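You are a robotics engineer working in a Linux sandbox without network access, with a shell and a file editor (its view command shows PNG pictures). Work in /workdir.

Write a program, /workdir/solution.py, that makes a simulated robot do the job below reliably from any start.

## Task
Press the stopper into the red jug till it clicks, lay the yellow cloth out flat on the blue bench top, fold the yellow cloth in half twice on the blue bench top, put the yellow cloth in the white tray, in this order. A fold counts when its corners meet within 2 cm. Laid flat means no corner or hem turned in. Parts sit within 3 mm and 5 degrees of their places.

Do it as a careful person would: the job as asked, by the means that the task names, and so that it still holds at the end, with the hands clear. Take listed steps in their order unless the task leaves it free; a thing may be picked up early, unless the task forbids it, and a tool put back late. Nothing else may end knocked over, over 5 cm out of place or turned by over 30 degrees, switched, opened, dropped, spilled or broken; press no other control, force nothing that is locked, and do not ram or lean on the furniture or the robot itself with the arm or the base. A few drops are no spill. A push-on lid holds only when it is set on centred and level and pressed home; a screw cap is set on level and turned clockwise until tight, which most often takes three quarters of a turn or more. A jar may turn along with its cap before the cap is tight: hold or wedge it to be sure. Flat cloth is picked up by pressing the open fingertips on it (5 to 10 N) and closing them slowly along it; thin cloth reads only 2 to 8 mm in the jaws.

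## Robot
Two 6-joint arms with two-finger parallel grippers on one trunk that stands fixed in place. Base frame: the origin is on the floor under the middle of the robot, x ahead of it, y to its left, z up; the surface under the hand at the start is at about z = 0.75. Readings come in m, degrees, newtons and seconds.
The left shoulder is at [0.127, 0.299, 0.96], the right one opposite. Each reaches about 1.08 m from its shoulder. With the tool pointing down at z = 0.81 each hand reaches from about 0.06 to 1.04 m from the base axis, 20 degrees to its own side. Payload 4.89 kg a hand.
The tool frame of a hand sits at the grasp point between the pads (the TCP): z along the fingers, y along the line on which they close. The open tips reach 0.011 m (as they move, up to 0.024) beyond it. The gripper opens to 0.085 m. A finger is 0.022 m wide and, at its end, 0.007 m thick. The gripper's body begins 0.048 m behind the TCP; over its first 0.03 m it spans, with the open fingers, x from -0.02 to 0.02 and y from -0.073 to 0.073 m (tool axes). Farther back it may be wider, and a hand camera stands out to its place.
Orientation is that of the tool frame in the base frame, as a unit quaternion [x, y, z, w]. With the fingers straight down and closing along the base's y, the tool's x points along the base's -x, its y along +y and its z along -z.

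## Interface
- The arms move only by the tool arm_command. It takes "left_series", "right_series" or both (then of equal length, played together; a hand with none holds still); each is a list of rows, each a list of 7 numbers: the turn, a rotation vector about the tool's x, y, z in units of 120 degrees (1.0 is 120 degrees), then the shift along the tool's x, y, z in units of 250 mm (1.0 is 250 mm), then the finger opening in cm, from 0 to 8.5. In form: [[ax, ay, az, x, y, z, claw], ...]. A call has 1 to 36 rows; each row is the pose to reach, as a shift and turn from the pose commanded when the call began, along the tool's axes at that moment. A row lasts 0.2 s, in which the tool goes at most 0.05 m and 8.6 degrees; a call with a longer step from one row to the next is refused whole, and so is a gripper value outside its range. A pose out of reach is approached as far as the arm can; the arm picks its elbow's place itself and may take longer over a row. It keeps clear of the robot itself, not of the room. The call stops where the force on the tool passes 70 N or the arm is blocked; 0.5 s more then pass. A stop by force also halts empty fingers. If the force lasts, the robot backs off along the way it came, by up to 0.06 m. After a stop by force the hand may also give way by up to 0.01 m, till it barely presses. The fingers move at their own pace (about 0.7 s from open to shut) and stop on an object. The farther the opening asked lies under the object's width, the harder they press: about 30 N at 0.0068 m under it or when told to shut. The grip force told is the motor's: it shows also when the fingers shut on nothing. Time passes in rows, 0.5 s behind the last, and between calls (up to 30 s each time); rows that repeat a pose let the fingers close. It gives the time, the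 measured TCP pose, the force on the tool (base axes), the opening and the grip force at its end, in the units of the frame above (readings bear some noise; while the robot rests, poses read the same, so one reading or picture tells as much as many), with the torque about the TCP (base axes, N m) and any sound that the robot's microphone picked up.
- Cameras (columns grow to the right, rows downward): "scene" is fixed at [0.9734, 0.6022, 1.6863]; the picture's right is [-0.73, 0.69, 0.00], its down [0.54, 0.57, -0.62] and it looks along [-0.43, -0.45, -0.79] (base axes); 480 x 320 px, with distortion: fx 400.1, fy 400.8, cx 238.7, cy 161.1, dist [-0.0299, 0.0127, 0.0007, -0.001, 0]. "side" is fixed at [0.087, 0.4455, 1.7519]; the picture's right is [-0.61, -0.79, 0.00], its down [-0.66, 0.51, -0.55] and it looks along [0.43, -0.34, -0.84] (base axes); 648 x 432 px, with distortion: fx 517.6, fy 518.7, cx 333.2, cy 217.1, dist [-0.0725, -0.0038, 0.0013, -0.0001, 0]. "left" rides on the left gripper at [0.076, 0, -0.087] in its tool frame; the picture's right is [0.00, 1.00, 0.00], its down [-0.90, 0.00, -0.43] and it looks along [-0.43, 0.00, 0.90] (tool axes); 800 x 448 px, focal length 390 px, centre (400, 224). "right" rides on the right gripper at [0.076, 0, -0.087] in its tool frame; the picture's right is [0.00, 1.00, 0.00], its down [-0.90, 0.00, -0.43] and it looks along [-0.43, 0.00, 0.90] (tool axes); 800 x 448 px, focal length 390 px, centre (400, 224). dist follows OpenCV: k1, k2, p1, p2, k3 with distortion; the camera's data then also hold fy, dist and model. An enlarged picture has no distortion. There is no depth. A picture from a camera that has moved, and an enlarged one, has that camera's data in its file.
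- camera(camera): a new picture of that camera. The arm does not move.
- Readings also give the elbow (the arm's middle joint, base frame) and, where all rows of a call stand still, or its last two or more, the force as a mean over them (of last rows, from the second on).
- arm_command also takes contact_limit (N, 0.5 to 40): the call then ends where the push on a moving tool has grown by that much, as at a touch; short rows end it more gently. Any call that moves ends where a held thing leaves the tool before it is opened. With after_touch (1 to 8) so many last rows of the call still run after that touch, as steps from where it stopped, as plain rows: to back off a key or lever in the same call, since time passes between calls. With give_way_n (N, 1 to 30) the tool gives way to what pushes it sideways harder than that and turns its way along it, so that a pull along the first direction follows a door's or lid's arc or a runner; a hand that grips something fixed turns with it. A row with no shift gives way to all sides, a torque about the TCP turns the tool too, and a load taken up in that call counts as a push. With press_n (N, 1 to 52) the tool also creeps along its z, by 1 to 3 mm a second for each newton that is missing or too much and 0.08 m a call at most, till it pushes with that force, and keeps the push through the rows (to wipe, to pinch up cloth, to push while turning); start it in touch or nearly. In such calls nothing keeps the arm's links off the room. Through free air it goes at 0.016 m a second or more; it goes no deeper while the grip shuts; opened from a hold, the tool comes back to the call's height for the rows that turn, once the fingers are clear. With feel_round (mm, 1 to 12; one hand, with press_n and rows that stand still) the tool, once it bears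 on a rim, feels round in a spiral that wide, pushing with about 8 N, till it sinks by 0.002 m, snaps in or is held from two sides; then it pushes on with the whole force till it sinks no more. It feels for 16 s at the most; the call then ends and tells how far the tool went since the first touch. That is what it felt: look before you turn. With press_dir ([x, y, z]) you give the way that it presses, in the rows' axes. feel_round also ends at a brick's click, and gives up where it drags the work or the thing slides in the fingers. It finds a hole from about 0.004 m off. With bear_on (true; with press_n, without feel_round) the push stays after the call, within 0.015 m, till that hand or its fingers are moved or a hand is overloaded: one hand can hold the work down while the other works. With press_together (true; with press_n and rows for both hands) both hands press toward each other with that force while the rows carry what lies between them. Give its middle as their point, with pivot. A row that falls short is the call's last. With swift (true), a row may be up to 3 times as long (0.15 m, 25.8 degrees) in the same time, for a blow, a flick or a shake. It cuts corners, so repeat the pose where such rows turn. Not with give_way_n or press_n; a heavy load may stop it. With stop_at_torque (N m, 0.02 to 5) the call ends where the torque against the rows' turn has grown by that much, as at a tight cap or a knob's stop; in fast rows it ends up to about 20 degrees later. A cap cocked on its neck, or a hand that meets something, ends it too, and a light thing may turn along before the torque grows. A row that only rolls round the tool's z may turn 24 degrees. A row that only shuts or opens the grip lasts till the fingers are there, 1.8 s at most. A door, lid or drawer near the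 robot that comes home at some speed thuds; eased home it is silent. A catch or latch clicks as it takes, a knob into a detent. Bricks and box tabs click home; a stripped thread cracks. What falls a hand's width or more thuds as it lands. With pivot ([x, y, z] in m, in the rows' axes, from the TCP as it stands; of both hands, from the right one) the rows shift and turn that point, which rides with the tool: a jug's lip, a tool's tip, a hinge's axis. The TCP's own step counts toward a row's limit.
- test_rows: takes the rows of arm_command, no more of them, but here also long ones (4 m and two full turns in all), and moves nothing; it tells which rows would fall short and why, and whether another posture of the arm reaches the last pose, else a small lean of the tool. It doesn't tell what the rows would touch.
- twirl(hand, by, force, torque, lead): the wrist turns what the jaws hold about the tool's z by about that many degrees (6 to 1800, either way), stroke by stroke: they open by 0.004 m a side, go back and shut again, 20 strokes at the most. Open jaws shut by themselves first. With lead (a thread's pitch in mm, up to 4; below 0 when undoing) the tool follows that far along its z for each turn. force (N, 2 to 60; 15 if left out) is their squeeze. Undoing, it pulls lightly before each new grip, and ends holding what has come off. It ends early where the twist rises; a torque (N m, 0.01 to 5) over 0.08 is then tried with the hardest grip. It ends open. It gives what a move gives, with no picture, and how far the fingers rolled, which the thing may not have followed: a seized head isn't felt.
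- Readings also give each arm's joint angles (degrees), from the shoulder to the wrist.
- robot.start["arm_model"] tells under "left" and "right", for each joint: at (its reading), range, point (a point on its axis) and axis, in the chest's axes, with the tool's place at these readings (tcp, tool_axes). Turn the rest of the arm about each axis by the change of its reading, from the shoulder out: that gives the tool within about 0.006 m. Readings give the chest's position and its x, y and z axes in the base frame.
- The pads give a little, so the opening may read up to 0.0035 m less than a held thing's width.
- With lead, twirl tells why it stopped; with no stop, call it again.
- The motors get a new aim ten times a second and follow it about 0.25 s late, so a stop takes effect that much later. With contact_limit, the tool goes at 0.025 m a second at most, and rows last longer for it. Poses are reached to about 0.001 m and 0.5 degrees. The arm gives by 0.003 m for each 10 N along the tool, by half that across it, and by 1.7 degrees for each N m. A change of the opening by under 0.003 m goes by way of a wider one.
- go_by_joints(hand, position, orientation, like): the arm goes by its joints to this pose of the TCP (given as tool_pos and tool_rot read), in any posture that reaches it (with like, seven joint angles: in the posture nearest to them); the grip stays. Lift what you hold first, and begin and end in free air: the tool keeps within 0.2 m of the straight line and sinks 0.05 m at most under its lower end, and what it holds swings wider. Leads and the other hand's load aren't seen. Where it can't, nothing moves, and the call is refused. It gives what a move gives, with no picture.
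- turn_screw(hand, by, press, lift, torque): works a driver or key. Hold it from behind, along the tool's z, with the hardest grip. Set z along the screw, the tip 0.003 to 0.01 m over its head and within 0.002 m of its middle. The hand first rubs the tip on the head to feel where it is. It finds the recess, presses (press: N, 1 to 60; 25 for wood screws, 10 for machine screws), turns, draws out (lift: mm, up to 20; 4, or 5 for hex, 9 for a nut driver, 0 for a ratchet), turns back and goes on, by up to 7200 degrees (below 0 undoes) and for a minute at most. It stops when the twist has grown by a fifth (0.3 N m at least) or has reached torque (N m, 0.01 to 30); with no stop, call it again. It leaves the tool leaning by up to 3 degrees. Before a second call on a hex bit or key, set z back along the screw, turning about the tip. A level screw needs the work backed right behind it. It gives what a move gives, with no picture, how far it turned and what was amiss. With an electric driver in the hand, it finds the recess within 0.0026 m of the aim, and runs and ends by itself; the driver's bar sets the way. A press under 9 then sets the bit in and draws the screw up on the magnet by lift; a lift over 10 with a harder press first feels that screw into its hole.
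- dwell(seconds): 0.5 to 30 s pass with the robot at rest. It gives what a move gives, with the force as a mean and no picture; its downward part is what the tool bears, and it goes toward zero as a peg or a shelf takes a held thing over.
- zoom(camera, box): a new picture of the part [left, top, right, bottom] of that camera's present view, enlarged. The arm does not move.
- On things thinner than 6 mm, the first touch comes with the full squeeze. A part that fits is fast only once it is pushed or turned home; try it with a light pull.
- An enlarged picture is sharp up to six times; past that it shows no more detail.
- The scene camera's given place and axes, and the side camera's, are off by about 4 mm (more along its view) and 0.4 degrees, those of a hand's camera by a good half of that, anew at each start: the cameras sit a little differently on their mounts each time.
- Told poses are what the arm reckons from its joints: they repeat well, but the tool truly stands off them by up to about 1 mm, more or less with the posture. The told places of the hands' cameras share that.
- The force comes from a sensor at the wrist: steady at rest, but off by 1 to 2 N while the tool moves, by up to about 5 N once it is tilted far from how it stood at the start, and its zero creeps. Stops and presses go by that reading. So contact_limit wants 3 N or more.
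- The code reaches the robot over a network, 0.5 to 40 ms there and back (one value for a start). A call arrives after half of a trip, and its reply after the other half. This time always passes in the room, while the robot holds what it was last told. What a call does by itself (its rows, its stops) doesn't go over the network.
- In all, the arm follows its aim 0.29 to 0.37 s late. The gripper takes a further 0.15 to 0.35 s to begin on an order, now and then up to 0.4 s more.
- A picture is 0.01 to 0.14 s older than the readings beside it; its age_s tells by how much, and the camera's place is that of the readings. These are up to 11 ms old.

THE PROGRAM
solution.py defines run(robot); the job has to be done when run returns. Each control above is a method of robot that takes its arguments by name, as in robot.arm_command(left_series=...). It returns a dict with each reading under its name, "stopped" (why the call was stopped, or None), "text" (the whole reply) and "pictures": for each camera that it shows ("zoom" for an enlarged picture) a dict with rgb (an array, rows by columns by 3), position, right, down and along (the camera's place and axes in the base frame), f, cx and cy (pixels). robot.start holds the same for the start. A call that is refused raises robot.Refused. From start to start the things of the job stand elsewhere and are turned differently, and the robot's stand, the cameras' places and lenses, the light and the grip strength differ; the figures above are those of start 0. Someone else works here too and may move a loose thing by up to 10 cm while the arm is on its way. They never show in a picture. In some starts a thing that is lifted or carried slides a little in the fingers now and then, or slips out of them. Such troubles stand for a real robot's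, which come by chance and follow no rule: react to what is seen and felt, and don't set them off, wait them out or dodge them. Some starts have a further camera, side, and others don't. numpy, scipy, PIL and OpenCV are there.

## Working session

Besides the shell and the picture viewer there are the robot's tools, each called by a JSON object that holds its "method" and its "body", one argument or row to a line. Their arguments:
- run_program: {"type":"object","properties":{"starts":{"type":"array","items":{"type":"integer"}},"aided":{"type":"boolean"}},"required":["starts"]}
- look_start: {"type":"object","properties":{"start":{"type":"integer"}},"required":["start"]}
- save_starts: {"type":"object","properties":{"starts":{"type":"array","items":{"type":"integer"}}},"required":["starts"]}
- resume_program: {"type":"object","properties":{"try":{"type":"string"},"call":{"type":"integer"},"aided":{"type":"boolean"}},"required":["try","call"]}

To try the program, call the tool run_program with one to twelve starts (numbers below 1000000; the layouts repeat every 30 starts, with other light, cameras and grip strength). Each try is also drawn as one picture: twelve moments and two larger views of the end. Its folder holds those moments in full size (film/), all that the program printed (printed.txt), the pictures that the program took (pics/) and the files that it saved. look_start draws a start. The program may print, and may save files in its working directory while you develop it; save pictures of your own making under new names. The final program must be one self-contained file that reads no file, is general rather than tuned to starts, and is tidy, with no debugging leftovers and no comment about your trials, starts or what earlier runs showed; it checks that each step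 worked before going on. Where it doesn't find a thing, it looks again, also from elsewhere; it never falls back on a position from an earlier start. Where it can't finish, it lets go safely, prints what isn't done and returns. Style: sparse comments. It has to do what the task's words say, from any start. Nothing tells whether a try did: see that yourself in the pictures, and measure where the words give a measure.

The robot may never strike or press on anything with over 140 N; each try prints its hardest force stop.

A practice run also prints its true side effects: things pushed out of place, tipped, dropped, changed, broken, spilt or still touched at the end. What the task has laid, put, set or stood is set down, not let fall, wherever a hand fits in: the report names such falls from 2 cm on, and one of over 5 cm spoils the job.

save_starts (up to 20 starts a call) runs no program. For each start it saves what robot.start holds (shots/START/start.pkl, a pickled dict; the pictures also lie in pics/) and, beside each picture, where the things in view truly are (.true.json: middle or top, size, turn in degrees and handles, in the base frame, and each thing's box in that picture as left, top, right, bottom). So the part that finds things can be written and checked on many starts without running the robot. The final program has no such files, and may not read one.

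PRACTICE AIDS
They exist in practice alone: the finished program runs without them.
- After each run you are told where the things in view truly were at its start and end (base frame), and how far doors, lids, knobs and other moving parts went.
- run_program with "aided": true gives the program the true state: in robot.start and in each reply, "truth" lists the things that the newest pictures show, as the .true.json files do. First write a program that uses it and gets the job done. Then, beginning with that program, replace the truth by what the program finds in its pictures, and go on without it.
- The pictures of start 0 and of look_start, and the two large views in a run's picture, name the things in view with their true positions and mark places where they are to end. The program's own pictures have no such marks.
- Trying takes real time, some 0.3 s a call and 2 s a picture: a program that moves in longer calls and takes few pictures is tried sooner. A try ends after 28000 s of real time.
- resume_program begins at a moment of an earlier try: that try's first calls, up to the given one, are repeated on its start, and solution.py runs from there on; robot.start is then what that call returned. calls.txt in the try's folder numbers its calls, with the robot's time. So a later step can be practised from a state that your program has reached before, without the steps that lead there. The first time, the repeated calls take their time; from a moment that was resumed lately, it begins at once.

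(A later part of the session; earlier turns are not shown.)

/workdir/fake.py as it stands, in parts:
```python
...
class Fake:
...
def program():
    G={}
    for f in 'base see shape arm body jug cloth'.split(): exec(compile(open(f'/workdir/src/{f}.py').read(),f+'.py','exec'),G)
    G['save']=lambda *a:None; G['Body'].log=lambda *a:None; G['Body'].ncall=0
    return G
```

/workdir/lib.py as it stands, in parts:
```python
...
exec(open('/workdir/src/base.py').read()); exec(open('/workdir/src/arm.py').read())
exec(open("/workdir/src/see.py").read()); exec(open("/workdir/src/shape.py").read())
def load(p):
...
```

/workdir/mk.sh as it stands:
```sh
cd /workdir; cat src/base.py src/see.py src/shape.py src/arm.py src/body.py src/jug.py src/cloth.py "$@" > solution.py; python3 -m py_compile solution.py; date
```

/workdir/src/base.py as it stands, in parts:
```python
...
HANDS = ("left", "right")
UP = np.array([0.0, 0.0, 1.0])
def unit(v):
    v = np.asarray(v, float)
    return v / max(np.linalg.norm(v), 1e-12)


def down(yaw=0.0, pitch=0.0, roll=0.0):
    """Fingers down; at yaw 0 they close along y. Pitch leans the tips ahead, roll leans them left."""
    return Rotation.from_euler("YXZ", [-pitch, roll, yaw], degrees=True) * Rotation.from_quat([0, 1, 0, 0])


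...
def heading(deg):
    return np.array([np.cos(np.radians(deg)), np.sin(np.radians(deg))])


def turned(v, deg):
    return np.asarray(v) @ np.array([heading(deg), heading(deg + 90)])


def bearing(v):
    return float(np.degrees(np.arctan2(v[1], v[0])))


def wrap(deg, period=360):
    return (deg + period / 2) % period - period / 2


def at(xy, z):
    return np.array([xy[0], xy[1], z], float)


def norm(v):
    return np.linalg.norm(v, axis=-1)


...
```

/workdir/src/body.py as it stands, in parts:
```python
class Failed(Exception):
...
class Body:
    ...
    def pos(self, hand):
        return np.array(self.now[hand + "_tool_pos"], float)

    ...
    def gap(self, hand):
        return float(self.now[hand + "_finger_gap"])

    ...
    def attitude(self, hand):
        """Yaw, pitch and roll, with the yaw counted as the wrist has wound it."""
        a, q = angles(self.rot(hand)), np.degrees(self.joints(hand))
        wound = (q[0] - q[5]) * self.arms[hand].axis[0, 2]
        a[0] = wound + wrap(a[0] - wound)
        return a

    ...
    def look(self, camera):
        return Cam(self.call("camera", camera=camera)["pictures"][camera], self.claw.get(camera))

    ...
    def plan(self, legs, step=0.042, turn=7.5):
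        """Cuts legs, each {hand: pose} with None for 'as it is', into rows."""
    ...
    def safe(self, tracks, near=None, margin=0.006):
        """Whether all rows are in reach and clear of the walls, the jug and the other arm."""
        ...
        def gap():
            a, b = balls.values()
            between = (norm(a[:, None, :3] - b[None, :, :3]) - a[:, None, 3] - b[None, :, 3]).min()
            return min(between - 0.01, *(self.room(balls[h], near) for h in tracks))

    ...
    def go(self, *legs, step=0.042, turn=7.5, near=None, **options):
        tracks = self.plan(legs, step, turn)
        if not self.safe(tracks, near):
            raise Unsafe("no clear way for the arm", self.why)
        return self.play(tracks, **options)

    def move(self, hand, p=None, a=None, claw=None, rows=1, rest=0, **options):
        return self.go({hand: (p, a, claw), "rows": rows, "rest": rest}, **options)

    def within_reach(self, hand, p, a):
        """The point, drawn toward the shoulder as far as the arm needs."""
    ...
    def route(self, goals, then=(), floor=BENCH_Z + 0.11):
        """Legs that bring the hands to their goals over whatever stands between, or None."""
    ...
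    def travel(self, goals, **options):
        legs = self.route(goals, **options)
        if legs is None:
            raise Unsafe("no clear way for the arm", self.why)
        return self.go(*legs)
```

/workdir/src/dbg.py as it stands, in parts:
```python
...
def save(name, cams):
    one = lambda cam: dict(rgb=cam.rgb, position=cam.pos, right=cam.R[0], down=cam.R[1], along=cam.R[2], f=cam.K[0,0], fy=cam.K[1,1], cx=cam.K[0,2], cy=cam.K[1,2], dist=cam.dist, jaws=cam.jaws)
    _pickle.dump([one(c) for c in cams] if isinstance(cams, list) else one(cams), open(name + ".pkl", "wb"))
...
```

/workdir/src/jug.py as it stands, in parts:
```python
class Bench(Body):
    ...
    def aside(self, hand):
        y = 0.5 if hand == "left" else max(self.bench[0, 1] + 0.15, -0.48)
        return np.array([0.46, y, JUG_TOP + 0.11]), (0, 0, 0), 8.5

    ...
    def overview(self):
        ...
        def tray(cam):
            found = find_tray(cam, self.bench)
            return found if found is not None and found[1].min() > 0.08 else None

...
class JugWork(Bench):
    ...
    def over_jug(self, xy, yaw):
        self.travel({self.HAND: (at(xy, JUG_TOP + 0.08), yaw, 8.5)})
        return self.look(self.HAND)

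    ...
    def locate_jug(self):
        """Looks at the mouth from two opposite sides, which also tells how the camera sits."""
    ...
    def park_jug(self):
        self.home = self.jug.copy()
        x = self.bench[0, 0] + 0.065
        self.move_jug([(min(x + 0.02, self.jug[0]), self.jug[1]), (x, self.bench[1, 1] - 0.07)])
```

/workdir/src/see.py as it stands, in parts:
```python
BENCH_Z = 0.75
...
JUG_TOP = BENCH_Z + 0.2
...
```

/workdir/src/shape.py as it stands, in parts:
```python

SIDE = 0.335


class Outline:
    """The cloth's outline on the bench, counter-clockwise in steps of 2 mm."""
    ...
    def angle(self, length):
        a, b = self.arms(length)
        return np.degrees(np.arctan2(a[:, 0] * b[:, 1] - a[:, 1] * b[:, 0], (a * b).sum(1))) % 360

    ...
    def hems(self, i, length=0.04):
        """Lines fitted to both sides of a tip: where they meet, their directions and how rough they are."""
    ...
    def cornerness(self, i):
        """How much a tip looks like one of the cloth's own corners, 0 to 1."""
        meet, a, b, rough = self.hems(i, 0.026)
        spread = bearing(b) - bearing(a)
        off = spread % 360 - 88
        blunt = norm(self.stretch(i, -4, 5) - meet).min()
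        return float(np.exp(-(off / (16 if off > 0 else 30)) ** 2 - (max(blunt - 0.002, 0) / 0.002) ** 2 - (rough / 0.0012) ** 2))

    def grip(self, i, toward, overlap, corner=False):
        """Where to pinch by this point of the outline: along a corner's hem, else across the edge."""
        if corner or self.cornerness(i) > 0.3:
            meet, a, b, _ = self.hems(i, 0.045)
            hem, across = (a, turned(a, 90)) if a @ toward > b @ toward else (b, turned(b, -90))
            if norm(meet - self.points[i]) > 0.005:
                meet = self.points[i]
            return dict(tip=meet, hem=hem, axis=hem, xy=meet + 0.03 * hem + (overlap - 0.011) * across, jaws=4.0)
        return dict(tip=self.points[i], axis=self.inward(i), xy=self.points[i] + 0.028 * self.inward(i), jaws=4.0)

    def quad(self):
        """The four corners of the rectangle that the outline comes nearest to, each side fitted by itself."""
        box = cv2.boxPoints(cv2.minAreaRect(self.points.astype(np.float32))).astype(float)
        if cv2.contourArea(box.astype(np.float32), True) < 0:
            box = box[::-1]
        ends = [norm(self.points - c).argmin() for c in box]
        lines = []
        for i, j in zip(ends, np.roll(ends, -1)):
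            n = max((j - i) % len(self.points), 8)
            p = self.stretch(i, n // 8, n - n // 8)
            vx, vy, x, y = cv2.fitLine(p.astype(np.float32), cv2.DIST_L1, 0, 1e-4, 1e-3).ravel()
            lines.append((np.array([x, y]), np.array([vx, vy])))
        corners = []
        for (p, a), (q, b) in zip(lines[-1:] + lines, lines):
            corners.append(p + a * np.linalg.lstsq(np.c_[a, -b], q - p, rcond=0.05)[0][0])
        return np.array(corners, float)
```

View /workdir/v/a.jpg

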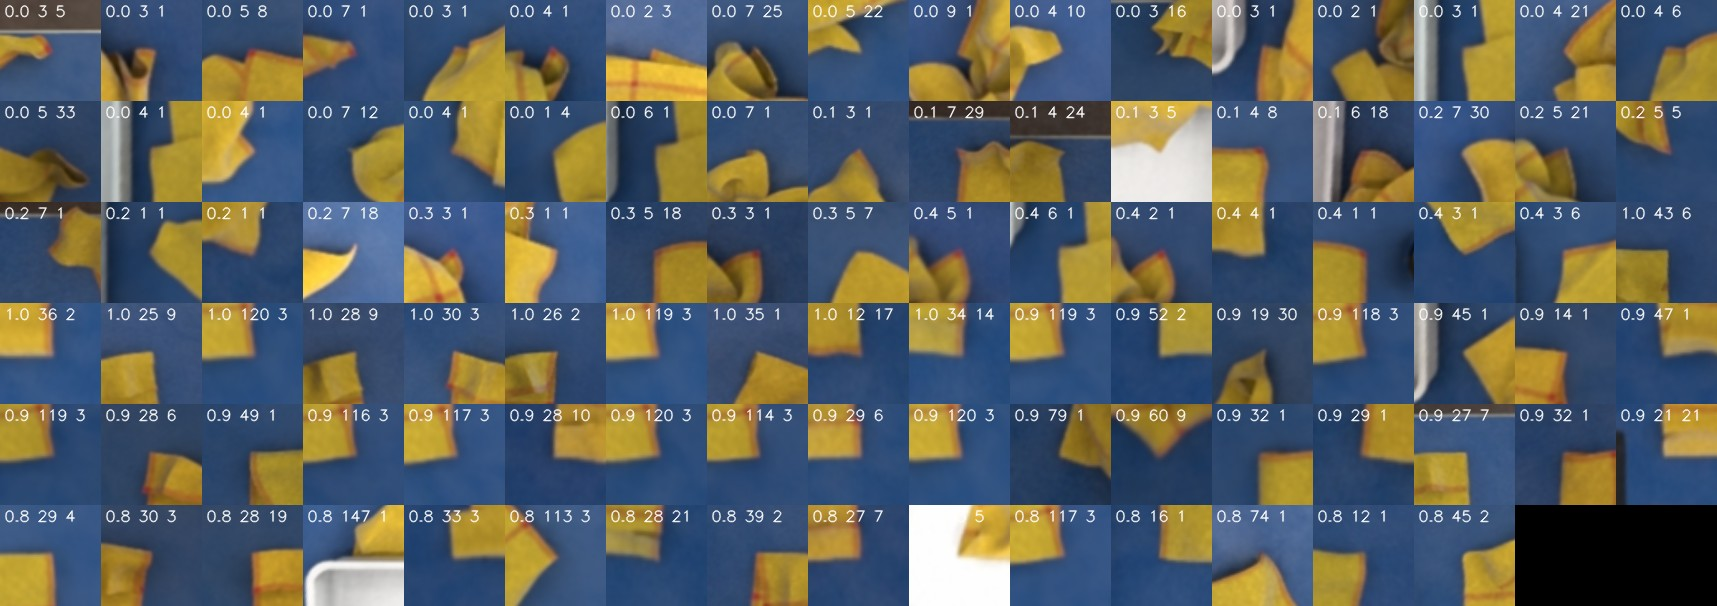

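```bash
cd /workdir && cp src/cloth.py src/cloth_old.py && python3 - <<'E'
s=open('src/shape.py').read()
a=s.index("    def grip(self"); b=s.index("    def quad(self")
s=s[:a]+'''    def grip(self, i, toward, corner=False):
        """Where to pinch by this point of the outline: across the hem that runs toward the other hand."""
        if corner or self.cornerness(i) > 0.3:
            meet, a, b, _ = self.hems(i, 0.045)
            hem, across = (a, turned(a, 90)) if a @ toward > b @ toward else (b, turned(b, -90))
            if norm(meet - self.points[i]) > 0.005:
                meet = self.points[i]
            return dict(edge=meet, hem=hem, axis=across, xy=meet + CELL * across + 0.014 * hem)
        return dict(edge=self.points[i], axis=self.inward(i), xy=self.points[i] + 0.03 * self.inward(i))

    def nearest(self, xy):
        return self.points[norm(self.points - xy).argmin()]

'''+s[b:]
s=s.replace("SIDE = 0.335\n","SIDE = 0.335\nCELL = 0.028\n")
open('src/shape.py','w').write(s)
E
cat > src/cloth.py <<'E'


TOUCH_Z = BENCH_Z + 0.025
JAWS = 4.0
SIGN = {"left": 1, "right": -1}


class ClothWork(JugWork):
    def __init__(self, robot):
        super().__init__(robot)
        self.chance = np.random.default_rng(0)
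        self.hints, self.trailing = [], None

    def choose_site(self):
        self.tray_side = self.tray[0][1] + self.tray[1].max()
        self.site = np.array([max(self.bench[0, 0] + 0.045, 0.5) + SIDE / 2, max(self.tray_side + 0.25, -0.02)])

    def view(self, middle, hand="left", half=0.32, z=1.2):
        other = HANDS[hand == "left"]
        p = self.within_reach(hand, at(middle + [-0.29 * (z - BENCH_Z), 0.02 * SIGN[hand]], z), 0)
        self.travel({hand: (p, (0, 0, 0), 8.5), other: self.aside(other)})
        cams = [self.look(hand)]
        shape = Outline(cams, middle, half, self.bench)
        for pitch in (16, -16):
            if not shape.found or ((shape.points[shape.cut, 0] - p[0] - 0.05) * pitch > 0).any():
                self.move(hand, p + [0.0016 * pitch, 0, 0.0017 * pitch], (0, pitch), rest=1)
                cams.append(self.look(hand))
                shape = Outline(cams, middle, half, self.bench)
        self.log("view", shape.area / SIDE ** 2, shape.whole, shape.middle)
        save(f"view{self.ncall:03d}", cams)
        return shape

    def best_yaw(self, hand, axis, turn=0.0):
        """Of the yaws that close the fingers along this axis, the one that suits the wrist now and after the turn."""
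        best = -35 * SIGN[hand]
        options = wrap(bearing(axis) - 90, 180) + np.array([-180, 0, 180])
        return min(options, key=lambda y: abs(y + turn - best) + 3 * max(abs(y - best) - 120, 0))

    def closer(self, hand, grip):
        """The grip, set right by a look from just above it; None if the cloth is not there."""
        cam = self.look(hand)
        save(f"hover{self.ncall:03d}{hand}", cam)
        shape = Outline(cam, grip["edge"], 0.08, self.bench, 0.0005)
        if not shape.found or norm(shape.nearest(grip["edge"]) - grip["edge"]) > 0.02:
            self.log("not there", hand)
            return None
        if "hem" in grip:
            tips = [i for i in shape.tips() if norm(shape.points[i] - grip["edge"]) < 0.015]
            if tips:
                new = shape.grip(max(tips, key=shape.cornerness), grip["hem"], True)
                offset = -turned(self.lens_error, self.attitude(hand)[0]) * (hand == self.HAND)
                self.log("closer", hand, new["edge"] - grip["edge"], new["xy"] - grip["xy"], offset, "tip", new["edge"] + offset)
                if norm(new["xy"] - grip["xy"]) < 0.015:
                    return dict(grip, xy=new["xy"] + offset)
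        return grip

    def holding(self, hands):
        return [h for h in hands if self.gap(h) > 0.0009]

    def hover(self, grips):
        return {h: (at(g["xy"], TOUCH_Z + 0.07), g["yaw"], g.get("jaws", JAWS)) for h, g in grips.items()}

    def pinch(self, grips, press=9):
        """Pinches the cloth up at these places; lets go again unless every hand has it."""
        self.travel(self.hover(grips))
        grips = {h: self.closer(h, g) for h, g in grips.items()}
        if None in grips.values():
            return False
        self.go({h: (at(g["xy"], TOUCH_Z + 0.03),) for h, g in grips.items()},
                {"step": 0.012, **{h: (at(g["xy"], TOUCH_Z + 0.006),) for h, g in grips.items()}})
        self.go({"rows": 4, **{h: () for h in grips}}, {"rows": 2, "ease": True, **{h: (None, None, 0.0) for h in grips}}, press_n=press)
        weak = [h for h in grips if self.now[h + "_gripper_force"] < 6 and self.gap(h) < 0.004]
        if weak:
            self.go({h: (None, None, 0.55) for h in weak}, {h: (None, None, 0.0) for h in weak}, press_n=3)
        self.log("pinched", [(self.gap(h), self.now[h + "_gripper_force"]) for h in grips], weak)
        self.go({"step": 0.015, **{h: (self.pos(h) + 0.04 * UP,) for h in grips}})
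        self.log("lifted", [(self.gap(h), self.now[h + "_gripper_force"]) for h in grips], self.now["stopped"])
        if len(self.holding(grips)) == len(grips):
            return True
        self.go({"step": 0.015, **{h: (at(g["xy"], TOUCH_Z + 0.005),) for h, g in grips.items()}})
        self.release(grips)
        return False

    def release(self, hands, jaws=JAWS, near=None):
        self.go({h: (None, None, jaws) for h in hands}, near=near)
        self.go({"step": 0.02, **{h: (self.pos(h) + 0.06 * UP,) for h in hands}}, near=near)

    def carry(self, *legs, **options):
        """Goes on to the last leg's end also if the cloth slips from a hand on the way."""
        if self.go(*legs, **options)["stopped"]:
            self.log("stopped", self.now["stopped"])
            self.go(legs[-1], **options)

    def trail(self, shape):
        """Lifts the cloth by one tip and draws it out along the bench."""
        hand = "left"
        for i in sorted(shape.tips(), key=lambda i: shape.cornerness(i) + self.chance.uniform(0, 0.2), reverse=True):
            inward = shape.inward(i)
            grip = dict(edge=shape.points[i], xy=shape.points[i] + 0.033 * inward, yaw=self.best_yaw(hand, inward))
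            if self.route(self.hover({hand: grip}), [{hand: (at(grip["xy"], TOUCH_Z),)}]):
                break
        else:
            return False
        self.log("trail from", grip["xy"], shape.cornerness(i))
        if not self.pinch({hand: grip}):
            return False
        end = self.within_reach(hand, at((self.site[0] - 0.02, self.site[1] - 0.13), TOUCH_Z + 0.06), 0)
        start = self.within_reach(hand, at(end[:2] + [0, 0.45], 1.19), 0)
        self.carry({hand: (self.within_reach(hand, at(grip["xy"], 1.1), grip["yaw"]),)}, {hand: (start, 0)},
                   {hand: (at(end, TOUCH_Z + 0.006),), "step": 0.03})
        self.release([hand])
        self.hints, self.trailing = [(end[:2], shape.cornerness(i))], np.array([0, 1.0])
        return True

    def drape(self, grips, middle, along, way, drop):
        """Legs that hang the cloth between both hands, and a function for those that lay it down along the way."""
        line = grips["left"]["xy"] - grips["right"]["xy"]
        mid, turn = grips["right"]["xy"] + line / 2, wrap(bearing(along) - bearing(line))
        width = max(norm(line) - 0.005, min(0.2, 1.3 * drop - 0.08))
        end = middle + way * (drop / 2 - 0.01)
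        hang, top = end - way * (drop + 0.055), TOUCH_Z + drop + 0.028
        final = {h: g["yaw"] + turn + g.get("twist", 0) for h, g in grips.items()}
        pitch = 30 * np.clip((hang[0] + abs(along[0]) * width / 2 + 0.4 * (top - 1.1) - 0.7) / 0.15, 0, 1)
        rise = []
        for t in (0.25, 0.5, 0.75, 1):
            c, half = mid + (hang - mid) * t * t, turned(unit(line), turn * t) * width / 2
            z = TOUCH_Z + 0.04 + (top - TOUCH_Z - 0.04) * min(1, 1.4 * t)
            rise.append({h: (at(c + s * half, z), (grips[h]["yaw"] + (final[h] - grips[h]["yaw"]) * t, pitch * min(1, 1.6 * t)))
                         for h, s in SIGN.items()})

        def lay(width, shift=0.0):
            def both(xy, z, pitch):
                return {h: (at(xy + along * (s * width / 2 + shift), z), (final[h], pitch)) for h, s in SIGN.items()}

            return [both(hang, top, pitch), both(end - 0.012 * way, TOUCH_Z + 0.025, 0), dict(both(end, TOUCH_Z + 0.004, 0), step=0.012)]

        return rise, lay, width

    def can_drape(self, grips, rise, lay, width):
        return self.route(self.hover(grips), [{h: (at(g["xy"], TOUCH_Z),) for h, g in grips.items()}] + rise + lay(width))

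    def stretch(self, widest):
        """Draws the hands apart till the cloth is taut; how far apart they then are, or None."""
        line = self.pos("left") - self.pos("right")
        extra = unit(line) * (widest - norm(line)) / 2
        legs = {h: (self.pos(h) + s * extra,) for h, s in SIGN.items()}
        if len(self.holding(HANDS)) == 2 and self.safe(self.plan([legs])):
            self.go(legs, step=0.005, contact_limit=3)
            self.log("taut", self.now["stopped"], norm(self.pos("left") - self.pos("right")))
            return norm(self.pos("left") - self.pos("right"))

    def pairs(self, shape, doubt):
        """Pairs of outline points, the likeliest neighbouring corners first."""
        tips = shape.tips()
        rated = {i: -0.1 for i in np.flatnonzero(shape.angle(0.03) < 178)[::12] if not shape.cut[i]}
        rated.update({i: shape.cornerness(i) for i in tips})
        if len(tips):
            for xy, sure in self.hints:
                i = min(tips, key=lambda i: norm(shape.points[i] - xy))
                if norm(shape.points[i] - xy) < 0.06:
                    rated[i] = 0.7 * max(rated[i], sure)
            if self.trailing is not None:
                i = max(tips, key=lambda i: shape.points[i] @ self.trailing)
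                rated[i] = max(rated[i], 0.7)
        pairs = []
        luck = {i: self.chance.uniform(0, doubt) for i in rated}
        for i, j in ((i, j) for i in rated for j in rated if i < j):
            d = norm(shape.points[i] - shape.points[j])
            fresh = 0 if self.trailing is None else ((shape.points[i] + shape.points[j]) / 2 - shape.middle) @ self.trailing
            if 0.15 < d < 0.48:
                fit = 4 * max(SIDE - 0.02 - d, 0) + min(30 * max(d - SIDE - 0.02, 0), 1.5)
                pairs.append((rated[i] + rated[j] + rated[i] * rated[j] - fit + luck[i] + luck[j]
                              + fresh * (8 if shape.area > 0.7 * SIDE ** 2 else 2), i, j))
        return [(i, j, rated[i], rated[j]) if shape.points[i, 1] > shape.points[j, 1] else (j, i, rated[j], rated[i])
                for _, i, j in sorted(pairs, reverse=True)]

    def spread(self, shape, doubt):
        """Hangs the cloth from two corners and lays it down so that the held hem is not turned over."""
        along = np.array([0, 1.0])
        for i, j, *sure in self.pairs(shape, doubt)[:30]:
            line = unit(shape.points[i] - shape.points[j])
            grips = {"left": shape.grip(i, -line), "right": shape.grip(j, line)}
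            turn = wrap(90 - bearing(grips["left"]["xy"] - grips["right"]["xy"]))
            lies = 0
            for h, g in grips.items():
                g["twist"] = wrap(-turn - bearing(g["axis"]), 180) * (1 if "hem" in g else 0.5)
                g["yaw"] = self.best_yaw(h, g["axis"], turn + g["twist"])
                lies += turned(g["axis"], turn)[0] * (2 if "hem" in g else 1)
            way = np.array([-1.0 if lies > 0 else 1.0, 0])
            rise, lay, width = self.drape(grips, self.site, along, way, SIDE - CELL)
            if self.can_drape(grips, rise, lay, width):
                break
        else:
            return False
        self.log("spread", way, shape.points[i], shape.points[j], np.round(sure, 2), ["hem" in g for g in grips.values()])
        if not self.pinch(grips):
            return False
        self.carry(*rise)
        width = (self.stretch(0.44) or width) - 0.008
        self.look("scene")
        self.carry(*lay(width, max(0, self.tray_side + 0.08 + width / 2 - self.site[1])), step=0.03)
        self.hints, self.trailing = [(self.pos(h)[:2] + 0.03 * way, c) for h, c in zip(HANDS, sure)], -way
        self.release(HANDS)
        return True

    def is_flat(self, shape):
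        q = shape.quad()
        sides = norm(q - np.roll(q, 1, 0))
        gaps = np.array([norm(shape.points - c).min() for c in q])
        self.log("flat?", sides, gaps, shape.area / SIDE ** 2)
        return shape.whole and sides.min() > SIDE - 0.016 and gaps.max() < 0.009 and shape.area > 0.93 * SIDE ** 2

    def open_out(self, shape, tries):
        best, doubt = 0, 0.1
        self.trail(shape)
        for _ in range(tries):
            shape = self.view(self.site)
            if self.is_flat(shape):
                return shape
            doubt = 0.1 if shape.area > best + 0.05 * SIDE ** 2 else doubt + 0.3
            best = max(best, shape.area)
            if not self.spread(shape, doubt):
                self.log("no spread")
        raise Failed("the cloth could not be laid flat")

    def fold(self, shape, second, insets=(0.016, 0.016), press=9, jaws=JAWS):
        """Pinches both ends of the middle line, lifts till the halves hang together and lays them down."""
        q = shape.quad()
        mids = (q + np.roll(q, 1, 0)) / 2
        lines = sorted([(mids[0], mids[2]), (mids[1], mids[3])], key=lambda l: norm(l[0] - l[1]) if second else abs(unit(l[0] - l[1])[0]))
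        ends = dict(zip(HANDS, sorted(lines[0], key=lambda p: -p[1])))
        line = unit(ends["left"] - ends["right"])
        grips = {}
        for (h, s), inset in zip(SIGN.items(), insets):
            edge = shape.nearest(ends[h])
            grips[h] = dict(edge=edge, xy=ends[h] + line * ((edge - ends[h]) @ line - s * inset), jaws=jaws, yaw=bearing(line) - 90 - 90 * s)
        for goal in (90, 60, 120) if second else (25, 155, 45, 135):
            along = heading(goal)
            way = turned(along, 90 if second else -90 * np.sign(along[0]))
            rise, lay, width = self.drape(grips, self.site, along, way, SIDE / 2)
            if self.can_drape(grips, rise, lay, width):
                break
        else:
            self.log("no fold", self.why)
            return False
        self.log("fold", second, goal, way, ends, insets, press, jaws)
        if not self.pinch(grips, press):
            return False
        self.carry(*rise, step=0.03)
        width = (self.stretch(width + 0.04) or width) - 0.008
        self.look("scene")
        self.carry(*lay(width), step=0.025)
        self.release(HANDS)
        return True

    def stow(self, shape, spine_way, inset, jaws, press=9):
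        hand = "right"
        q = shape.quad()
        mids = (q + np.roll(q, 1, 0)) / 2
        k = (mids @ spine_way).argmax()
        out = unit(mids[k] - mids[k - 2])
        middle, _, turn = self.tray[:3]
        way = min((heading(turn + a) for a in (0, 90, 180, 270)), key=lambda w: w[0])
        swing = wrap(bearing(way) - bearing(out))
        grip = dict(edge=shape.nearest(mids[k]), xy=mids[k] - inset * out, yaw=self.best_yaw(hand, out, swing), jaws=jaws)
        self.log("stow", inset, jaws, grip)
        self.travel({"left": self.aside("left"), **self.hover({hand: grip})})
        if not self.pinch({hand: grip}, press):
            return False
        drop = SIDE / 2 - 0.01 - inset - jaws / 200
        end, hang = middle + way * (0.055 - inset + jaws / 200 - 0.01), middle - way * 0.105
        top, yaw = TOUCH_Z + drop + 0.065, grip["yaw"] + swing
        self.carry({hand: (at(grip["xy"], top),)}, {hand: (at(hang, top), yaw), "rest": 3}, step=0.03)
        self.look("scene")
        self.carry({hand: (at(hang + 0.012 * way, top - 0.045),)}, {hand: (at(end - 0.01 * way, TOUCH_Z + 0.03),)},
                   {hand: (at(end, TOUCH_Z + 0.012),), "step": 0.012}, step=0.02, near="tray")
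        self.release([hand], 3.0, "tray")
        return True
E
cat > src/e2.py <<'E'

@guarded
def run(robot):
    b = ClothWork(robot)
    b.overview()
    heap = max((Outline(c, b.bench.mean(0), (0.4, 0.65), b.bench, 0.002) for c in b.views), key=lambda s: s.area)
    b.locate_jug()
    b.park_jug()
    b.choose_site()
    b.log(b.bench, b.tray, b.site)
    rng = np.random.default_rng(int(robot.start["left_tool_pos"][0] * 1e4))
    shape = b.open_out(b.view(heap.middle), 8)
    b.fold(shape, False)
    shape = b.view(b.site)
    inset = rng.choice([0.01, 0.018])
    b.fold(shape, True, (inset, inset), rng.choice([9, 14]), rng.choice([4.0, 5.5]))
    shape = b.view(b.site)
    b.stow(shape, np.array([-1.0, 0]), *[(0.024, 4.0), (0.035, 6.0)][rng.integers(2)])
    b.view(b.tray[0], "right", 0.2, 1.1)
E
cat t3.py fake.py
```

```text
from fake import *
import traceback
G=program(); rng=np.random.default_rng(0)
for n in eval(sys.argv[1]):
    r=Fake(n); b=G['ClothWork'](r); k=n
    try:
        b.overview(); j=r.T['small red jug']; b.jug=np.array(j["centre"][:2]) + 0.0113 * heading(j["yaw"])
        b.travel({'left': (at(b.jug, JUG_TOP + 0.08), -90, 8.5), "right": b.aside("right")}); b.over_jug(b.jug,90)
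        b.handle = j["yaw"] + 180
        b.park_jug()
        b.choose_site()
        b.trail(b.view(r.cloth.mean(0)))
        sq=np.array([[-1,-1],[1,-1],[1,1],[-1,1]])*0.1675
        r.cloth=b.site+turned(sq*[0.8,1],rng.uniform(-90,90))
        b.overlap=0.01; out=b.spread(b.view(b.site),30,0.003,0.03)
        r.cloth=b.site+sq; sh=b.view(b.site); out=(out,b.is_flat(sh),b.spread(sh,0,0.003,0.03))
        print(n,out,round(r.st['time']), int(r.start["left_tool_pos"][0] * 1e4) % 3)
    except Exception as e: print(n,repr(e).replace('np.float64',''),[f.name+str(f.lineno) for f in traceback.extract_tb(e.__traceback__)][1:])
# kinematic stand-in for the robot with a flat renderer: checks motion code offline
import lib
from lib import *
class Fake:
    class Refused(Exception): pass
    def __init__(s, n):
        s.start=start(n); s.st={k:v for k,v in s.start.items() if k not in('pictures','arm_model')}; s.arms={h:Arm(s.start,h) for h in HANDS}; s.q={h:s.arms[h].at.copy() for h in HANDS}
        s.T=things(n); s.st['stopped']=None; s.st['left_gripper_force']=s.st['right_gripper_force']=20; s.st['text']=''
        b=np.array(s.T['blue bench top']['top'][:2]); s.bench=np.array([b-[.345,.605],b+[.345,.605]]); s.tray=b+[-.13,-.32]
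        s.cloth=np.array(s.T['yellow cloth']['corners'])[:,:2]
    def camera(s, camera):
        h=camera if camera in HANDS else 'left'
        R=Rotation.from_quat(s.st[h+'_tool_rot']); p=np.array(s.st[h+'_tool_pos'])
        pic=dict(position=p+R.apply([.076,0,-.087]),right=R.apply([0,1,0]),down=R.apply(unit([-.9,0,-.43])),along=R.apply(unit([-.43,0,.9])),f=390,cx=400,cy=224,rgb=np.full((448,800,3),60,np.uint8))
        cam=Cam(pic); px=np.dstack(np.meshgrid(np.arange(800),np.arange(448))).astype(float)
        xy=cam.on_plane(px,0.75)[...,:2]; im=pic['rgb']
        im[inside(xy,s.bench)]=(35,65,130)
        im[inside(cam.on_plane(px,0.782)[...,:2],np.array([s.tray-.115,s.tray+.115]))]=200
        m=np.zeros((2000,2000),np.uint8); cv2.fillPoly(m,[np.int32((s.cloth+[0,1])[:,::-1]*1000)],1)
        c=np.clip(((xy+[0,1])*1000).astype(int),0,1999); im[m[c[...,0],c[...,1]]>0]=(170,140,15)
        return dict(s.st,pictures={camera:pic})
    def arm_command(s, **a):
        for h in HANDS:
            rows=a.get(h+'_series')
            if not rows: continue
            assert len(rows)<=36
            p0=np.array(s.st[h+'_tool_pos']); r0=Rotation.from_quat(s.st[h+'_tool_rot']); pp,rr=p0,r0
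            if a.get('contact_limit'): rows=rows[:max(1,len(rows)//2)]
            for row in rows:
                p=p0+r0.apply(np.array(row[3:6])*0.25); r=r0*Rotation.from_rotvec(np.array(row[:3])*120,degrees=True)
                k=3 if a.get('swift') else 1
                assert norm(p-pp)<=0.05*k and np.degrees((rr.inv()*r).magnitude())<=8.6*k,(norm(p-pp),np.degrees((rr.inv()*r).magnitude()))
                pp,rr=p,r; q=s.arms[h].solve(p,r,s.q[h]); assert q is not None; s.q[h]=q
            s.st[h+'_tool_pos']=p.tolist(); s.st[h+'_tool_rot']=r.as_quat().tolist(); s.st[h+'_finger_gap']=max(row[6]/100,0.002)
            j=np.zeros(7); j[s.arms[h].keep]=np.degrees(s.q[h]); s.st[h+'_joint angles']=j.tolist()
        s.st['time']+=0.2*len(a.get('left_series') or a.get('right_series'))+0.5
        return dict(s.st,pictures={})
def program():
    G={}
    for f in 'base see shape arm body jug cloth'.split(): exec(compile(open(f'/workdir/src/{f}.py').read(),f+'.py','exec'),G)
    G['save']=lambda *a:None; G['Body'].log=lambda *a:None; G['Body'].ncall=0
    return G
```

```bash
cd /workdir && python3 - <<'E'
s=open('src/cloth.py').read()
s=s.replace("width = max(norm(line) - 0.005, min(0.2, 1.3 * drop - 0.08))","width = norm(line) - 0.005")
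open('src/cloth.py','w').write(s)
E
cat > t3.py <<'E'
from fake import *
import traceback
G=program(); rng=np.random.default_rng(0)
LOG=[]
G['Body'].log=lambda s,*a: LOG.append(a) if a[0] in('fold','no fold') else None
for n in eval(sys.argv[1]):
    r=Fake(n); b=G['ClothWork'](r); k=n; LOG.clear()
    try:
        b.overview(); j=r.T['small red jug']; b.jug=np.array(j["centre"][:2]) + 0.0113 * heading(j["yaw"])
        b.travel({'left': (at(b.jug, JUG_TOP + 0.08), -90, 8.5), "right": b.aside("right")}); b.over_jug(b.jug,90)
        b.handle = j["yaw"] + 180
        b.park_jug()
        b.choose_site()
        out=[b.trail(b.view(r.cloth.mean(0)))]
        sq=np.array([[-1,-1],[1,-1],[1,1],[-1,1]])*0.1675
        r.cloth=b.site+turned(sq*[0.8,1],rng.uniform(-90,90))
        out.append(b.spread(b.view(b.site),0.1))
        r.cloth=b.site+sq
        for k in range(2): sh=b.view(b.site); out+=[b.is_flat(sh),b.spread(sh,0.1)]
        r.cloth=b.site+turned(sq,rng.uniform(-8,8))
        out.append(b.fold(b.view(b.site),False)); goal=LOG[-1][2]
        r.cloth=b.site+turned(sq*[1,0.48],goal)
        out.append(b.fold(b.view(b.site),True,(0.018,0.018)))
        r.cloth=b.site+sq*0.48
        out.append(b.stow(b.view(b.site),np.array([-1.,0]),0.035,6.0)); b.view(b.tray[0], "right", 0.2, 1.1)
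        print(n,[int(o) for o in out],round(r.st['time']),[l[2] if l[0]=='fold' else str(l).replace('np.float64','')[:200] for l in LOG])
    except Exception as e: print(n,repr(e).replace('np.float64',''),[f.name+str(f.lineno) for f in traceback.extract_tb(e.__traceback__)][1:])
E
(OMP_NUM_THREADS=1 python3 t3.py 0,2,6,8,10 > a.txt 2>&1 &  OMP_NUM_THREADS=1 python3 t3.py 1,3,15,18,19 > b.txt 2>&1; wait; cat a.txt b.txt)
```

```text
0 AttributeError("'Outline' object has no attribute 'whole'") ['view29']
2 AttributeError("'Outline' object has no attribute 'whole'") ['view29']
6 AttributeError("'Outline' object has no attribute 'whole'") ['view29']
8 Unsafe('no clear way for the arm', ('reach', 'left', array([0.909, 0.073, 0.809]), array([-155.,    0.,    0.]))) ['fold253', 'release86', 'go144']
10 AttributeError("'Outline' object has no attribute 'whole'") ['view29']
1 AttributeError("'Outline' object has no attribute 'whole'") ['view29']
3 Unsafe('no clear way for the arm', ('reach', 'left', array([ 0.864, -0.022,  0.809]), array([-155.,    0.,    0.]))) ['fold253', 'release86', 'go144']
15 AttributeError("'Outline' object has no attribute 'whole'") ['view29']
18 AttributeError("'Outline' object has no attribute 'whole'") ['view29']
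19 AttributeError("'Outline' object has no attribute 'whole'") ['view29']
```

```bash
cd /workdir && python3 - <<'E'
s=open('src/cloth.py').read()
s=s.replace("""        return self.route(self.hover(grips), [{h: (at(g["xy"], TOUCH_Z),) for h, g in grips.items()}] + rise + lay(width))
""","""        touch = {h: (at(g["xy"], TOUCH_Z),) for h, g in grips.items()}
        legs = lay(width)
        leave = {h: (legs[-1][h][0] + [0.01, 0, 0.07], None, JAWS) for h in HANDS}
        return self.route(self.hover(grips), [touch] + rise + legs + [leave])
""")
s=s.replace("""        for goal in (90, 60, 120) if second else (25, 155, 45, 135):
            along = heading(goal)
            way = turned(along, 90 if second else -90 * np.sign(along[0]))
""","""        for goal, side in ((g, s) for g in ((90, 60, 120) if second else (25, 155, 45, 135)) for s in (90, -90)):
            along = heading(goal)
            way = turned(along, side)
""")
s=s.replace("""self.log("view", shape.area / SIDE ** 2, shape.whole, shape.middle)""","""self.log("view", shape.area / SIDE ** 2, shape.found and (shape.whole, shape.middle))""")
open('src/cloth.py','w').write(s)
E
(OMP_NUM_THREADS=1 python3 t3.py 0,2,6,8,10 > a.txt 2>&1 &  OMP_NUM_THREADS=1 python3 t3.py 1,3,15,18,19 > b.txt 2>&1; wait; cat a.txt b.txt)
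```

```text
0 [1, 1, 1, 1, 1, 1, 1, 1, 1] 193 [25, 90]
2 [1, 1, 1, 1, 1, 1, 1, 1, 1] 191 [25, 90]
6 [1, 1, 1, 1, 1, 1, 1, 1, 1] 191 [45, 90]
8 [1, 1, 1, 1, 1, 1, 1, 1, 1] 188 [25, 90]
10 [1, 1, 1, 1, 1, 1, 1, 1, 1] 192 [25, 90]
1 [1, 1, 1, 1, 1, 1, 1, 1, 1] 192 [25, 90]
3 [1, 1, 1, 1, 1, 1, 1, 1, 1] 189 [25, 90]
15 [1, 1, 1, 1, 1, 1, 1, 1, 1] 190 [25, 90]
18 [1, 1, 1, 1, 1, 1, 1, 1, 1] 191 [25, 90]
19 [1, 1, 1, 1, 1, 1, 1, 1, 1] 189 [25, 90]
```

```bash
cd /workdir && sh mk.sh src/dbg.py src/e2.py
```

```text
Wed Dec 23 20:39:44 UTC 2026
```

{"method": "run_program", "body": {
  "starts": [23,24,25,26,27,28,5,6,18,10,3,8],
  "aided": true
}}

```text
start 23: the program ran to its end; ended at 316 s after 139 calls; force stops 0; side effects: none; picture: runs/014_start23/film.png
truly, at the start (base frame, m): small red jug middle [0.616, 0.256, 0.842], turned 102.0 degrees; small black stopper middle [0.545, 0.423, 0.77], turned -47.0 degrees; yellow cloth middle [0.773, 0.261, 0.77], its own corners [[0.675, 0.286, 0.754], [0.728, 0.163, 0.751], [0.763, 0.218, 0.782], [0.804, 0.327, 0.751]], 29% lying open; blue bench top top [0.825, -0.02, 0.75], turned -90.0 degrees; tray top [0.695, -0.34, 0.754], turned -90.0 degrees; white tray middle [0.695, -0.34, 0.766], turned -90.0 degrees
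truly, at the end (base frame, m): small red jug middle [0.548, 0.509, 0.842], turned 102.0 degrees; small black stopper middle [0.5, 0.546, 0.771], turned 56.0 degrees; yellow cloth middle [0.715, 0.025, 0.752], its own corners [[0.555, 0.191, 0.754], [0.551, -0.141, 0.752], [0.872, -0.142, 0.751], [0.877, 0.175, 0.751]], 94% lying open; blue bench top top [0.825, -0.02, 0.75], turned -90.0 degrees; tray top [0.695, -0.34, 0.754], turned -90.0 degrees; white tray middle [0.695, -0.34, 0.766], turned -90.0 degrees
EXC

start 24: the program ran to its end; ended at 321 s after 143 calls; force stops 0; side effects: none; picture: runs/014_start24/film.png
truly, at the start (base frame, m): small red jug middle [0.6, 0.306, 0.842], turned -81.0 degrees; small black stopper middle [0.761, 0.243, 0.77], turned 82.0 degrees; yellow cloth middle [0.92, 0.163, 0.77], its own corners [[0.827, 0.172, 0.764], [0.917, 0.072, 0.751], [0.946, 0.047, 0.757], [0.944, 0.283, 0.751]], 27% lying open; blue bench top top [0.875, -0.12, 0.75], turned -90.0 degrees; tray top [0.745, -0.44, 0.754], turned -90.0 degrees
truly, at the end (base frame, m): small red jug middle [0.594, 0.431, 0.842], turned -81.0 degrees; small black stopper middle [0.753, 0.221, 0.77], turned 123.0 degrees; yellow cloth middle [0.782, 0.004, 0.753], its own corners [[0.652, 0.184, 0.751], [0.904, 0.092, 0.751], [0.913, -0.18, 0.751], [0.61, -0.131, 0.762]], 86% lying open; blue bench top top [0.875, -0.12, 0.75], turned -90.0 degrees; tray top [0.745, -0.44, 0.754], turned -90.0 degrees; white tray middle [0.745, -0.44, 0.766], turned -90.0 degrees
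EXC

start 25: the program ran to its end; ended at 305 s after 137 calls; force stops 0; side effects: none; picture: runs/014_start25/film.png
truly, at the start (base frame, m): small red jug middle [0.495, 0.152, 0.842], turned 112.0 degrees; small black stopper middle [0.495, 0.462, 0.77], turned -51.0 degrees; yellow cloth middle [0.688, 0.252, 0.772], its own corners [[0.634, 0.32, 0.769], [0.659, 0.182, 0.751], [0.656, 0.17, 0.756], [0.714, 0.343, 0.751]], 24% lying open; blue bench top top [0.675, -0.02, 0.75], turned -90.0 degrees; tray top [0.545, -0.34, 0.754], turned -90.0 degrees; white tray middle [0.545, -0.34, 0.766], turned -90.0 degrees
truly, at the end (base frame, m): small red jug middle [0.399, 0.508, 0.842], turned 112.0 degrees; small black stopper middle [0.495, 0.462, 0.77], turned -51.0 degrees; yellow cloth middle [0.655, 0.049, 0.752], its own corners [[0.512, -0.13, 0.761], [0.485, 0.176, 0.751], [0.795, 0.233, 0.755], [0.828, -0.095, 0.751]], 95% lying open; blue bench top top [0.675, -0.02, 0.75], turned -90.0 degrees; tray top [0.545, -0.34, 0.754], turned -90.0 degrees; white tray middle [0.545, -0.34, 0.766], turned -90.0 degrees
EXC

start 26: the program ran to its end; ended at 315 s after 142 calls; force stops 0; side effects: none; picture: runs/014_start26/film.png
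truly, at the start (base frame, m): small red jug middle [0.496, 0.193, 0.842], turned 99.0 degrees; small black stopper middle [0.51, 0.367, 0.77], turned -180.0 degrees; yellow cloth middle [0.678, 0.283, 0.774], its own corners [[0.571, 0.309, 0.751], [0.666, 0.22, 0.751], [0.639, 0.22, 0.787], [0.696, 0.39, 0.751]], 23% lying open; blue bench top top [0.675, 0.03, 0.75], turned -90.0 degrees; tray top [0.545, -0.29, 0.754], turned -90.0 degrees; white tray middle [0.545, -0.29, 0.766], turned -90.0 degrees
truly, at the end (base frame, m): small red jug middle [0.398, 0.553, 0.842], turned 99.0 degrees; small black stopper middle [0.51, 0.367, 0.77], turned -180.0 degrees; yellow cloth middle [0.657, 0.095, 0.752], its own corners [[0.533, -0.035, 0.751], [0.825, -0.041, 0.751], [0.81, 0.261, 0.751], [0.488, 0.245, 0.754]], 93% lying open; blue bench top top [0.675, 0.03, 0.75], turned -90.0 degrees; tray top [0.545, -0.29, 0.754], turned -90.0 degrees; white tray middle [0.545, -0.29, 0.766], turned -90.0 degrees; box of wipes middle [0.955, -0.45, 0.785], turned -86.0 degrees
EXC

start 27: the program ran to its end; ended at 308 s after 140 calls; force stops 0; side effects: none; picture: runs/014_start27/film.png
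truly, at the start (base frame, m): small red jug middle [0.444, 0.254, 0.842], turned 153.0 degrees; small black stopper middle [0.62, 0.488, 0.77], turned -18.0 degrees; yellow cloth middle [0.653, 0.277, 0.771], its own corners [[0.562, 0.272, 0.776], [0.645, 0.202, 0.756], [0.744, 0.153, 0.751], [0.643, 0.37, 0.75]], 32% lying open; blue bench top top [0.675, 0.03, 0.75], turned -90.0 degrees; tray top [0.545, -0.29, 0.754], turned -90.0 degrees; white tray middle [0.545, -0.29, 0.766], turned -90.0 degrees
truly, at the end (base frame, m): small red jug middle [0.401, 0.564, 0.842], turned 153.0 degrees; small black stopper middle [0.62, 0.488, 0.77], turned -18.0 degrees; yellow cloth middle [0.69, 0.061, 0.753], its own corners [[0.535, 0.233, 0.751], [0.527, -0.09, 0.762], [0.852, -0.103, 0.751], [0.832, 0.186, 0.767]], 90% lying open; blue bench top top [0.675, 0.03, 0.75], turned -90.0 degrees; tray top [0.545, -0.29, 0.754], turned -90.0 degrees; white tray middle [0.545, -0.29, 0.766], turned -90.0 degrees; box of wipes middle [0.955, -0.45, 0.785], turned -86.0 degrees
EXC

start 28: the program ran to its end; ended at 323 s after 146 calls; force stops 0; side effects: none; picture: runs/014_start28/film.png
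truly, at the start (base frame, m): small red jug middle [0.647, 0.212, 0.842], turned 5.0 degrees; small black stopper middle [0.679, 0.535, 0.77], turned -73.0 degrees; yellow cloth middle [0.844, 0.267, 0.772], its own corners [[0.767, 0.308, 0.77], [0.825, 0.192, 0.751], [0.813, 0.217, 0.798], [0.886, 0.352, 0.751]], 25% lying open; blue bench top top [0.825, 0.03, 0.75], turned -90.0 degrees; tray top [0.695, -0.29, 0.754], turned -90.0 degrees; white tray middle [0.695, -0.29, 0.766], turned -90.0 degrees
truly, at the end (base frame, m): small red jug middle [0.534, 0.569, 0.842], turned 3.0 degrees; small black stopper middle [0.679, 0.535, 0.77], turned -73.0 degrees; yellow cloth middle [0.714, 0.073, 0.753], its own corners [[0.877, -0.084, 0.751], [0.551, -0.093, 0.751], [0.551, 0.238, 0.751], [0.872, 0.226, 0.751]], 91% lying open; blue bench top top [0.825, 0.03, 0.75], turned -90.0 degrees; tray top [0.695, -0.29, 0.754], turned -90.0 degrees; white tray middle [0.695, -0.29, 0.766], turned -90.0 degrees
EXC

start 5: the program ran to its end; ended at 318 s after 137 calls; force stops 0; side effects: none; picture: runs/014_start5/film.png
truly, at the start (base frame, m): small red jug middle [0.678, 0.033, 0.842], turned 25.0 degrees; small black stopper middle [0.772, 0.427, 0.77], turned 173.0 degrees; yellow cloth middle [0.845, 0.186, 0.77], its own corners [[0.754, 0.198, 0.764], [0.827, 0.108, 0.755], [0.825, 0.097, 0.758], [0.858, 0.249, 0.75]], 24% lying open; blue bench top top [0.825, -0.07, 0.75], turned -90.0 degrees; tray top [0.695, -0.39, 0.754], turned -90.0 degrees; white tray middle [0.695, -0.39, 0.766], turned -90.0 degrees
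truly, at the end (base frame, m): small red jug middle [0.529, 0.466, 0.842], turned 25.0 degrees; small black stopper middle [0.772, 0.427, 0.77], turned 173.0 degrees; yellow cloth middle [0.698, -0.019, 0.752], its own corners [[0.546, -0.194, 0.752], [0.547, 0.123, 0.751], [0.854, 0.129, 0.751], [0.859, -0.16, 0.751]], 89% lying open; blue bench top top [0.825, -0.07, 0.75], turned -90.0 degrees; tray top [0.695, -0.39, 0.754], turned -90.0 degrees; white tray middle [0.695, -0.39, 0.766], turned -90.0 degrees
EXC

start 6: the program ran to its end; ended at 303 s after 142 calls; force stops 0; side effects: none; picture: runs/014_start6/film.png
truly, at the start (base frame, m): small red jug middle [0.669, 0.186, 0.842], turned -144.0 degrees; small black stopper middle [0.664, 0.318, 0.77], turned 68.0 degrees; yellow cloth middle [0.877, 0.183, 0.767], its own corners [[0.78, 0.223, 0.751], [0.859, 0.107, 0.751], [0.866, 0.068, 0.78], [0.949, 0.268, 0.751]], 33% lying open; blue bench top top [0.875, -0.07, 0.75], turned -90.0 degrees; tray top [0.745, -0.39, 0.754], turned -90.0 degrees
truly, at the end (base frame, m): small red jug middle [0.6, 0.471, 0.842], turned -144.0 degrees; small black stopper middle [0.664, 0.318, 0.77], turned 68.0 degrees; yellow cloth middle [0.726, -0.029, 0.752], its own corners [[0.878, -0.198, 0.751], [0.872, 0.117, 0.758], [0.608, 0.126, 0.751], [0.578, -0.166, 0.754]], 92% lying open; blue bench top top [0.875, -0.07, 0.75], turned -90.0 degrees; tray top [0.745, -0.39, 0.754], turned -90.0 degrees; white tray middle [0.745, -0.39, 0.766], turned -90.0 degrees
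EXC

start 18: the program ran to its end; ended at 320 s after 141 calls; force stops 0; side effects: none; picture: runs/014_start18/film.png
truly, at the start (base frame, m): small red jug middle [0.64, 0.224, 0.842], turned -153.0 degrees; small black stopper middle [0.708, 0.438, 0.77], turned 81.0 degrees; yellow cloth middle [0.849, 0.342, 0.77], its own corners [[0.754, 0.339, 0.775], [0.835, 0.229, 0.757], [0.815, 0.272, 0.757], [0.84, 0.452, 0.751]], 25% lying open; blue bench top top [0.825, 0.03, 0.75], turned -90.0 degrees; tray top [0.695, -0.29, 0.754], turned -90.0 degrees; white tray middle [0.695, -0.29, 0.766], turned -90.0 degrees
truly, at the end (base frame, m): small red jug middle [0.556, 0.571, 0.842], turned -153.0 degrees; small black stopper middle [0.708, 0.438, 0.77], turned 81.0 degrees; yellow cloth middle [0.739, 0.236, 0.762], its own corners [[0.792, 0.248, 0.786], [0.832, 0.217, 0.751], [0.814, 0.302, 0.751], [0.52, 0.229, 0.751]], 38% lying open; blue bench top top [0.825, 0.03, 0.75], turned -90.0 degrees; tray top [0.695, -0.29, 0.754], turned -90.0 degrees; white tray middle [0.695, -0.29, 0.766], turned -90.0 degrees
EXC

start 10: the program ran to its end; ended at 315 s after 140 calls; force stops 0; side effects: none; picture: runs/014_start10/film.png
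truly, at the start (base frame, m): small red jug middle [0.387, 0.04, 0.842], turned -145.0 degrees; small black stopper middle [0.505, 0.129, 0.77], turned 48.0 degrees; yellow cloth middle [0.722, 0.178, 0.77], its own corners [[0.624, 0.197, 0.759], [0.664, 0.112, 0.751], [0.753, 0.042, 0.751], [0.742, 0.261, 0.751]], 31% lying open; blue bench top top [0.675, -0.12, 0.75], turned -90.0 degrees; tray top [0.545, -0.44, 0.754], turned -90.0 degrees; white tray middle [0.545, -0.44, 0.766], turned -90.0 degrees
truly, at the end (base frame, m): small red jug middle [0.403, 0.422, 0.842], turned -145.0 degrees; small black stopper middle [0.463, 0.129, 0.771], turned 57.0 degrees; yellow cloth middle [0.644, -0.004, 0.752], its own corners [[0.804, 0.165, 0.753], [0.81, -0.164, 0.756], [0.495, -0.172, 0.751], [0.521, 0.138, 0.753]], 96% lying open; blue bench top top [0.675, -0.12, 0.75], turned -90.0 degrees; tray top [0.545, -0.44, 0.754], turned -90.0 degrees; white tray middle [0.545, -0.44, 0.766], turned -90.0 degrees
EXC

start 3: the program ran to its end; ended at 307 s after 137 calls; force stops 0; side effects: none; picture: runs/014_start3/film.png
truly, at the start (base frame, m): small red jug middle [0.672, 0.066, 0.842], turned 89.0 degrees; small black stopper middle [0.701, 0.323, 0.77], turned -100.0 degrees; yellow cloth middle [0.805, 0.139, 0.772], its own corners [[0.71, 0.2, 0.751], [0.759, 0.05, 0.751], [0.747, 0.107, 0.787], [0.841, 0.222, 0.75]], 26% lying open; blue bench top top [0.825, -0.07, 0.75], turned -90.0 degrees; tray top [0.695, -0.39, 0.754], turned -90.0 degrees; white tray middle [0.695, -0.39, 0.766], turned -90.0 degrees
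truly, at the end (base frame, m): small red jug middle [0.545, 0.453, 0.842], turned 89.0 degrees; small black stopper middle [0.701, 0.323, 0.77], turned -100.0 degrees; yellow cloth middle [0.714, -0.001, 0.752], its own corners [[0.556, 0.132, 0.751], [0.861, 0.139, 0.751], [0.879, -0.159, 0.757], [0.567, -0.158, 0.751]], 94% lying open; blue bench top top [0.825, -0.07, 0.75], turned -90.0 degrees; tray top [0.695, -0.39, 0.754], turned -90.0 degrees; white tray middle [0.695, -0.39, 0.766], turned -90.0 degrees
EXC

start 8: the program ran to its end; ended at 158 s after 41 calls; force stops 0; side effects: none; picture: runs/014_start8/film.png
truly, at the start (base frame, m): small red jug middle [0.782, 0.146, 0.842], turned -175.0 degrees; small black stopper middle [0.782, 0.469, 0.77], turned 87.0 degrees; yellow cloth middle [0.901, 0.272, 0.77], its own corners [[0.805, 0.299, 0.753], [0.844, 0.18, 0.769], [0.933, 0.147, 0.751], [0.923, 0.368, 0.751]], 31% lying open; blue bench top top [0.875, 0.03, 0.75], turned -90.0 degrees; tray top [0.745, -0.29, 0.754], turned -90.0 degrees; white tray middle [0.745, -0.29, 0.766], turned -90.0 degrees
truly, at the end (base frame, m): small red jug middle [0.602, 0.565, 0.842], turned -175.0 degrees; small black stopper middle [0.782, 0.469, 0.77], turned 87.0 degrees; yellow cloth middle [0.668, 0.04, 0.763], its own corners [[0.735, 0.002, 0.751], [0.724, 0.012, 0.783], [0.654, 0.127, 0.751], [0.602, 0.118, 0.752]], 25% lying open; blue bench top top [0.875, 0.03, 0.75], turned -90.0 degrees; tray top [0.745, -0.29, 0.754], turned -90.0 degrees; white tray middle [0.745, -0.29, 0.766], turned -90.0 degrees
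EXC
```

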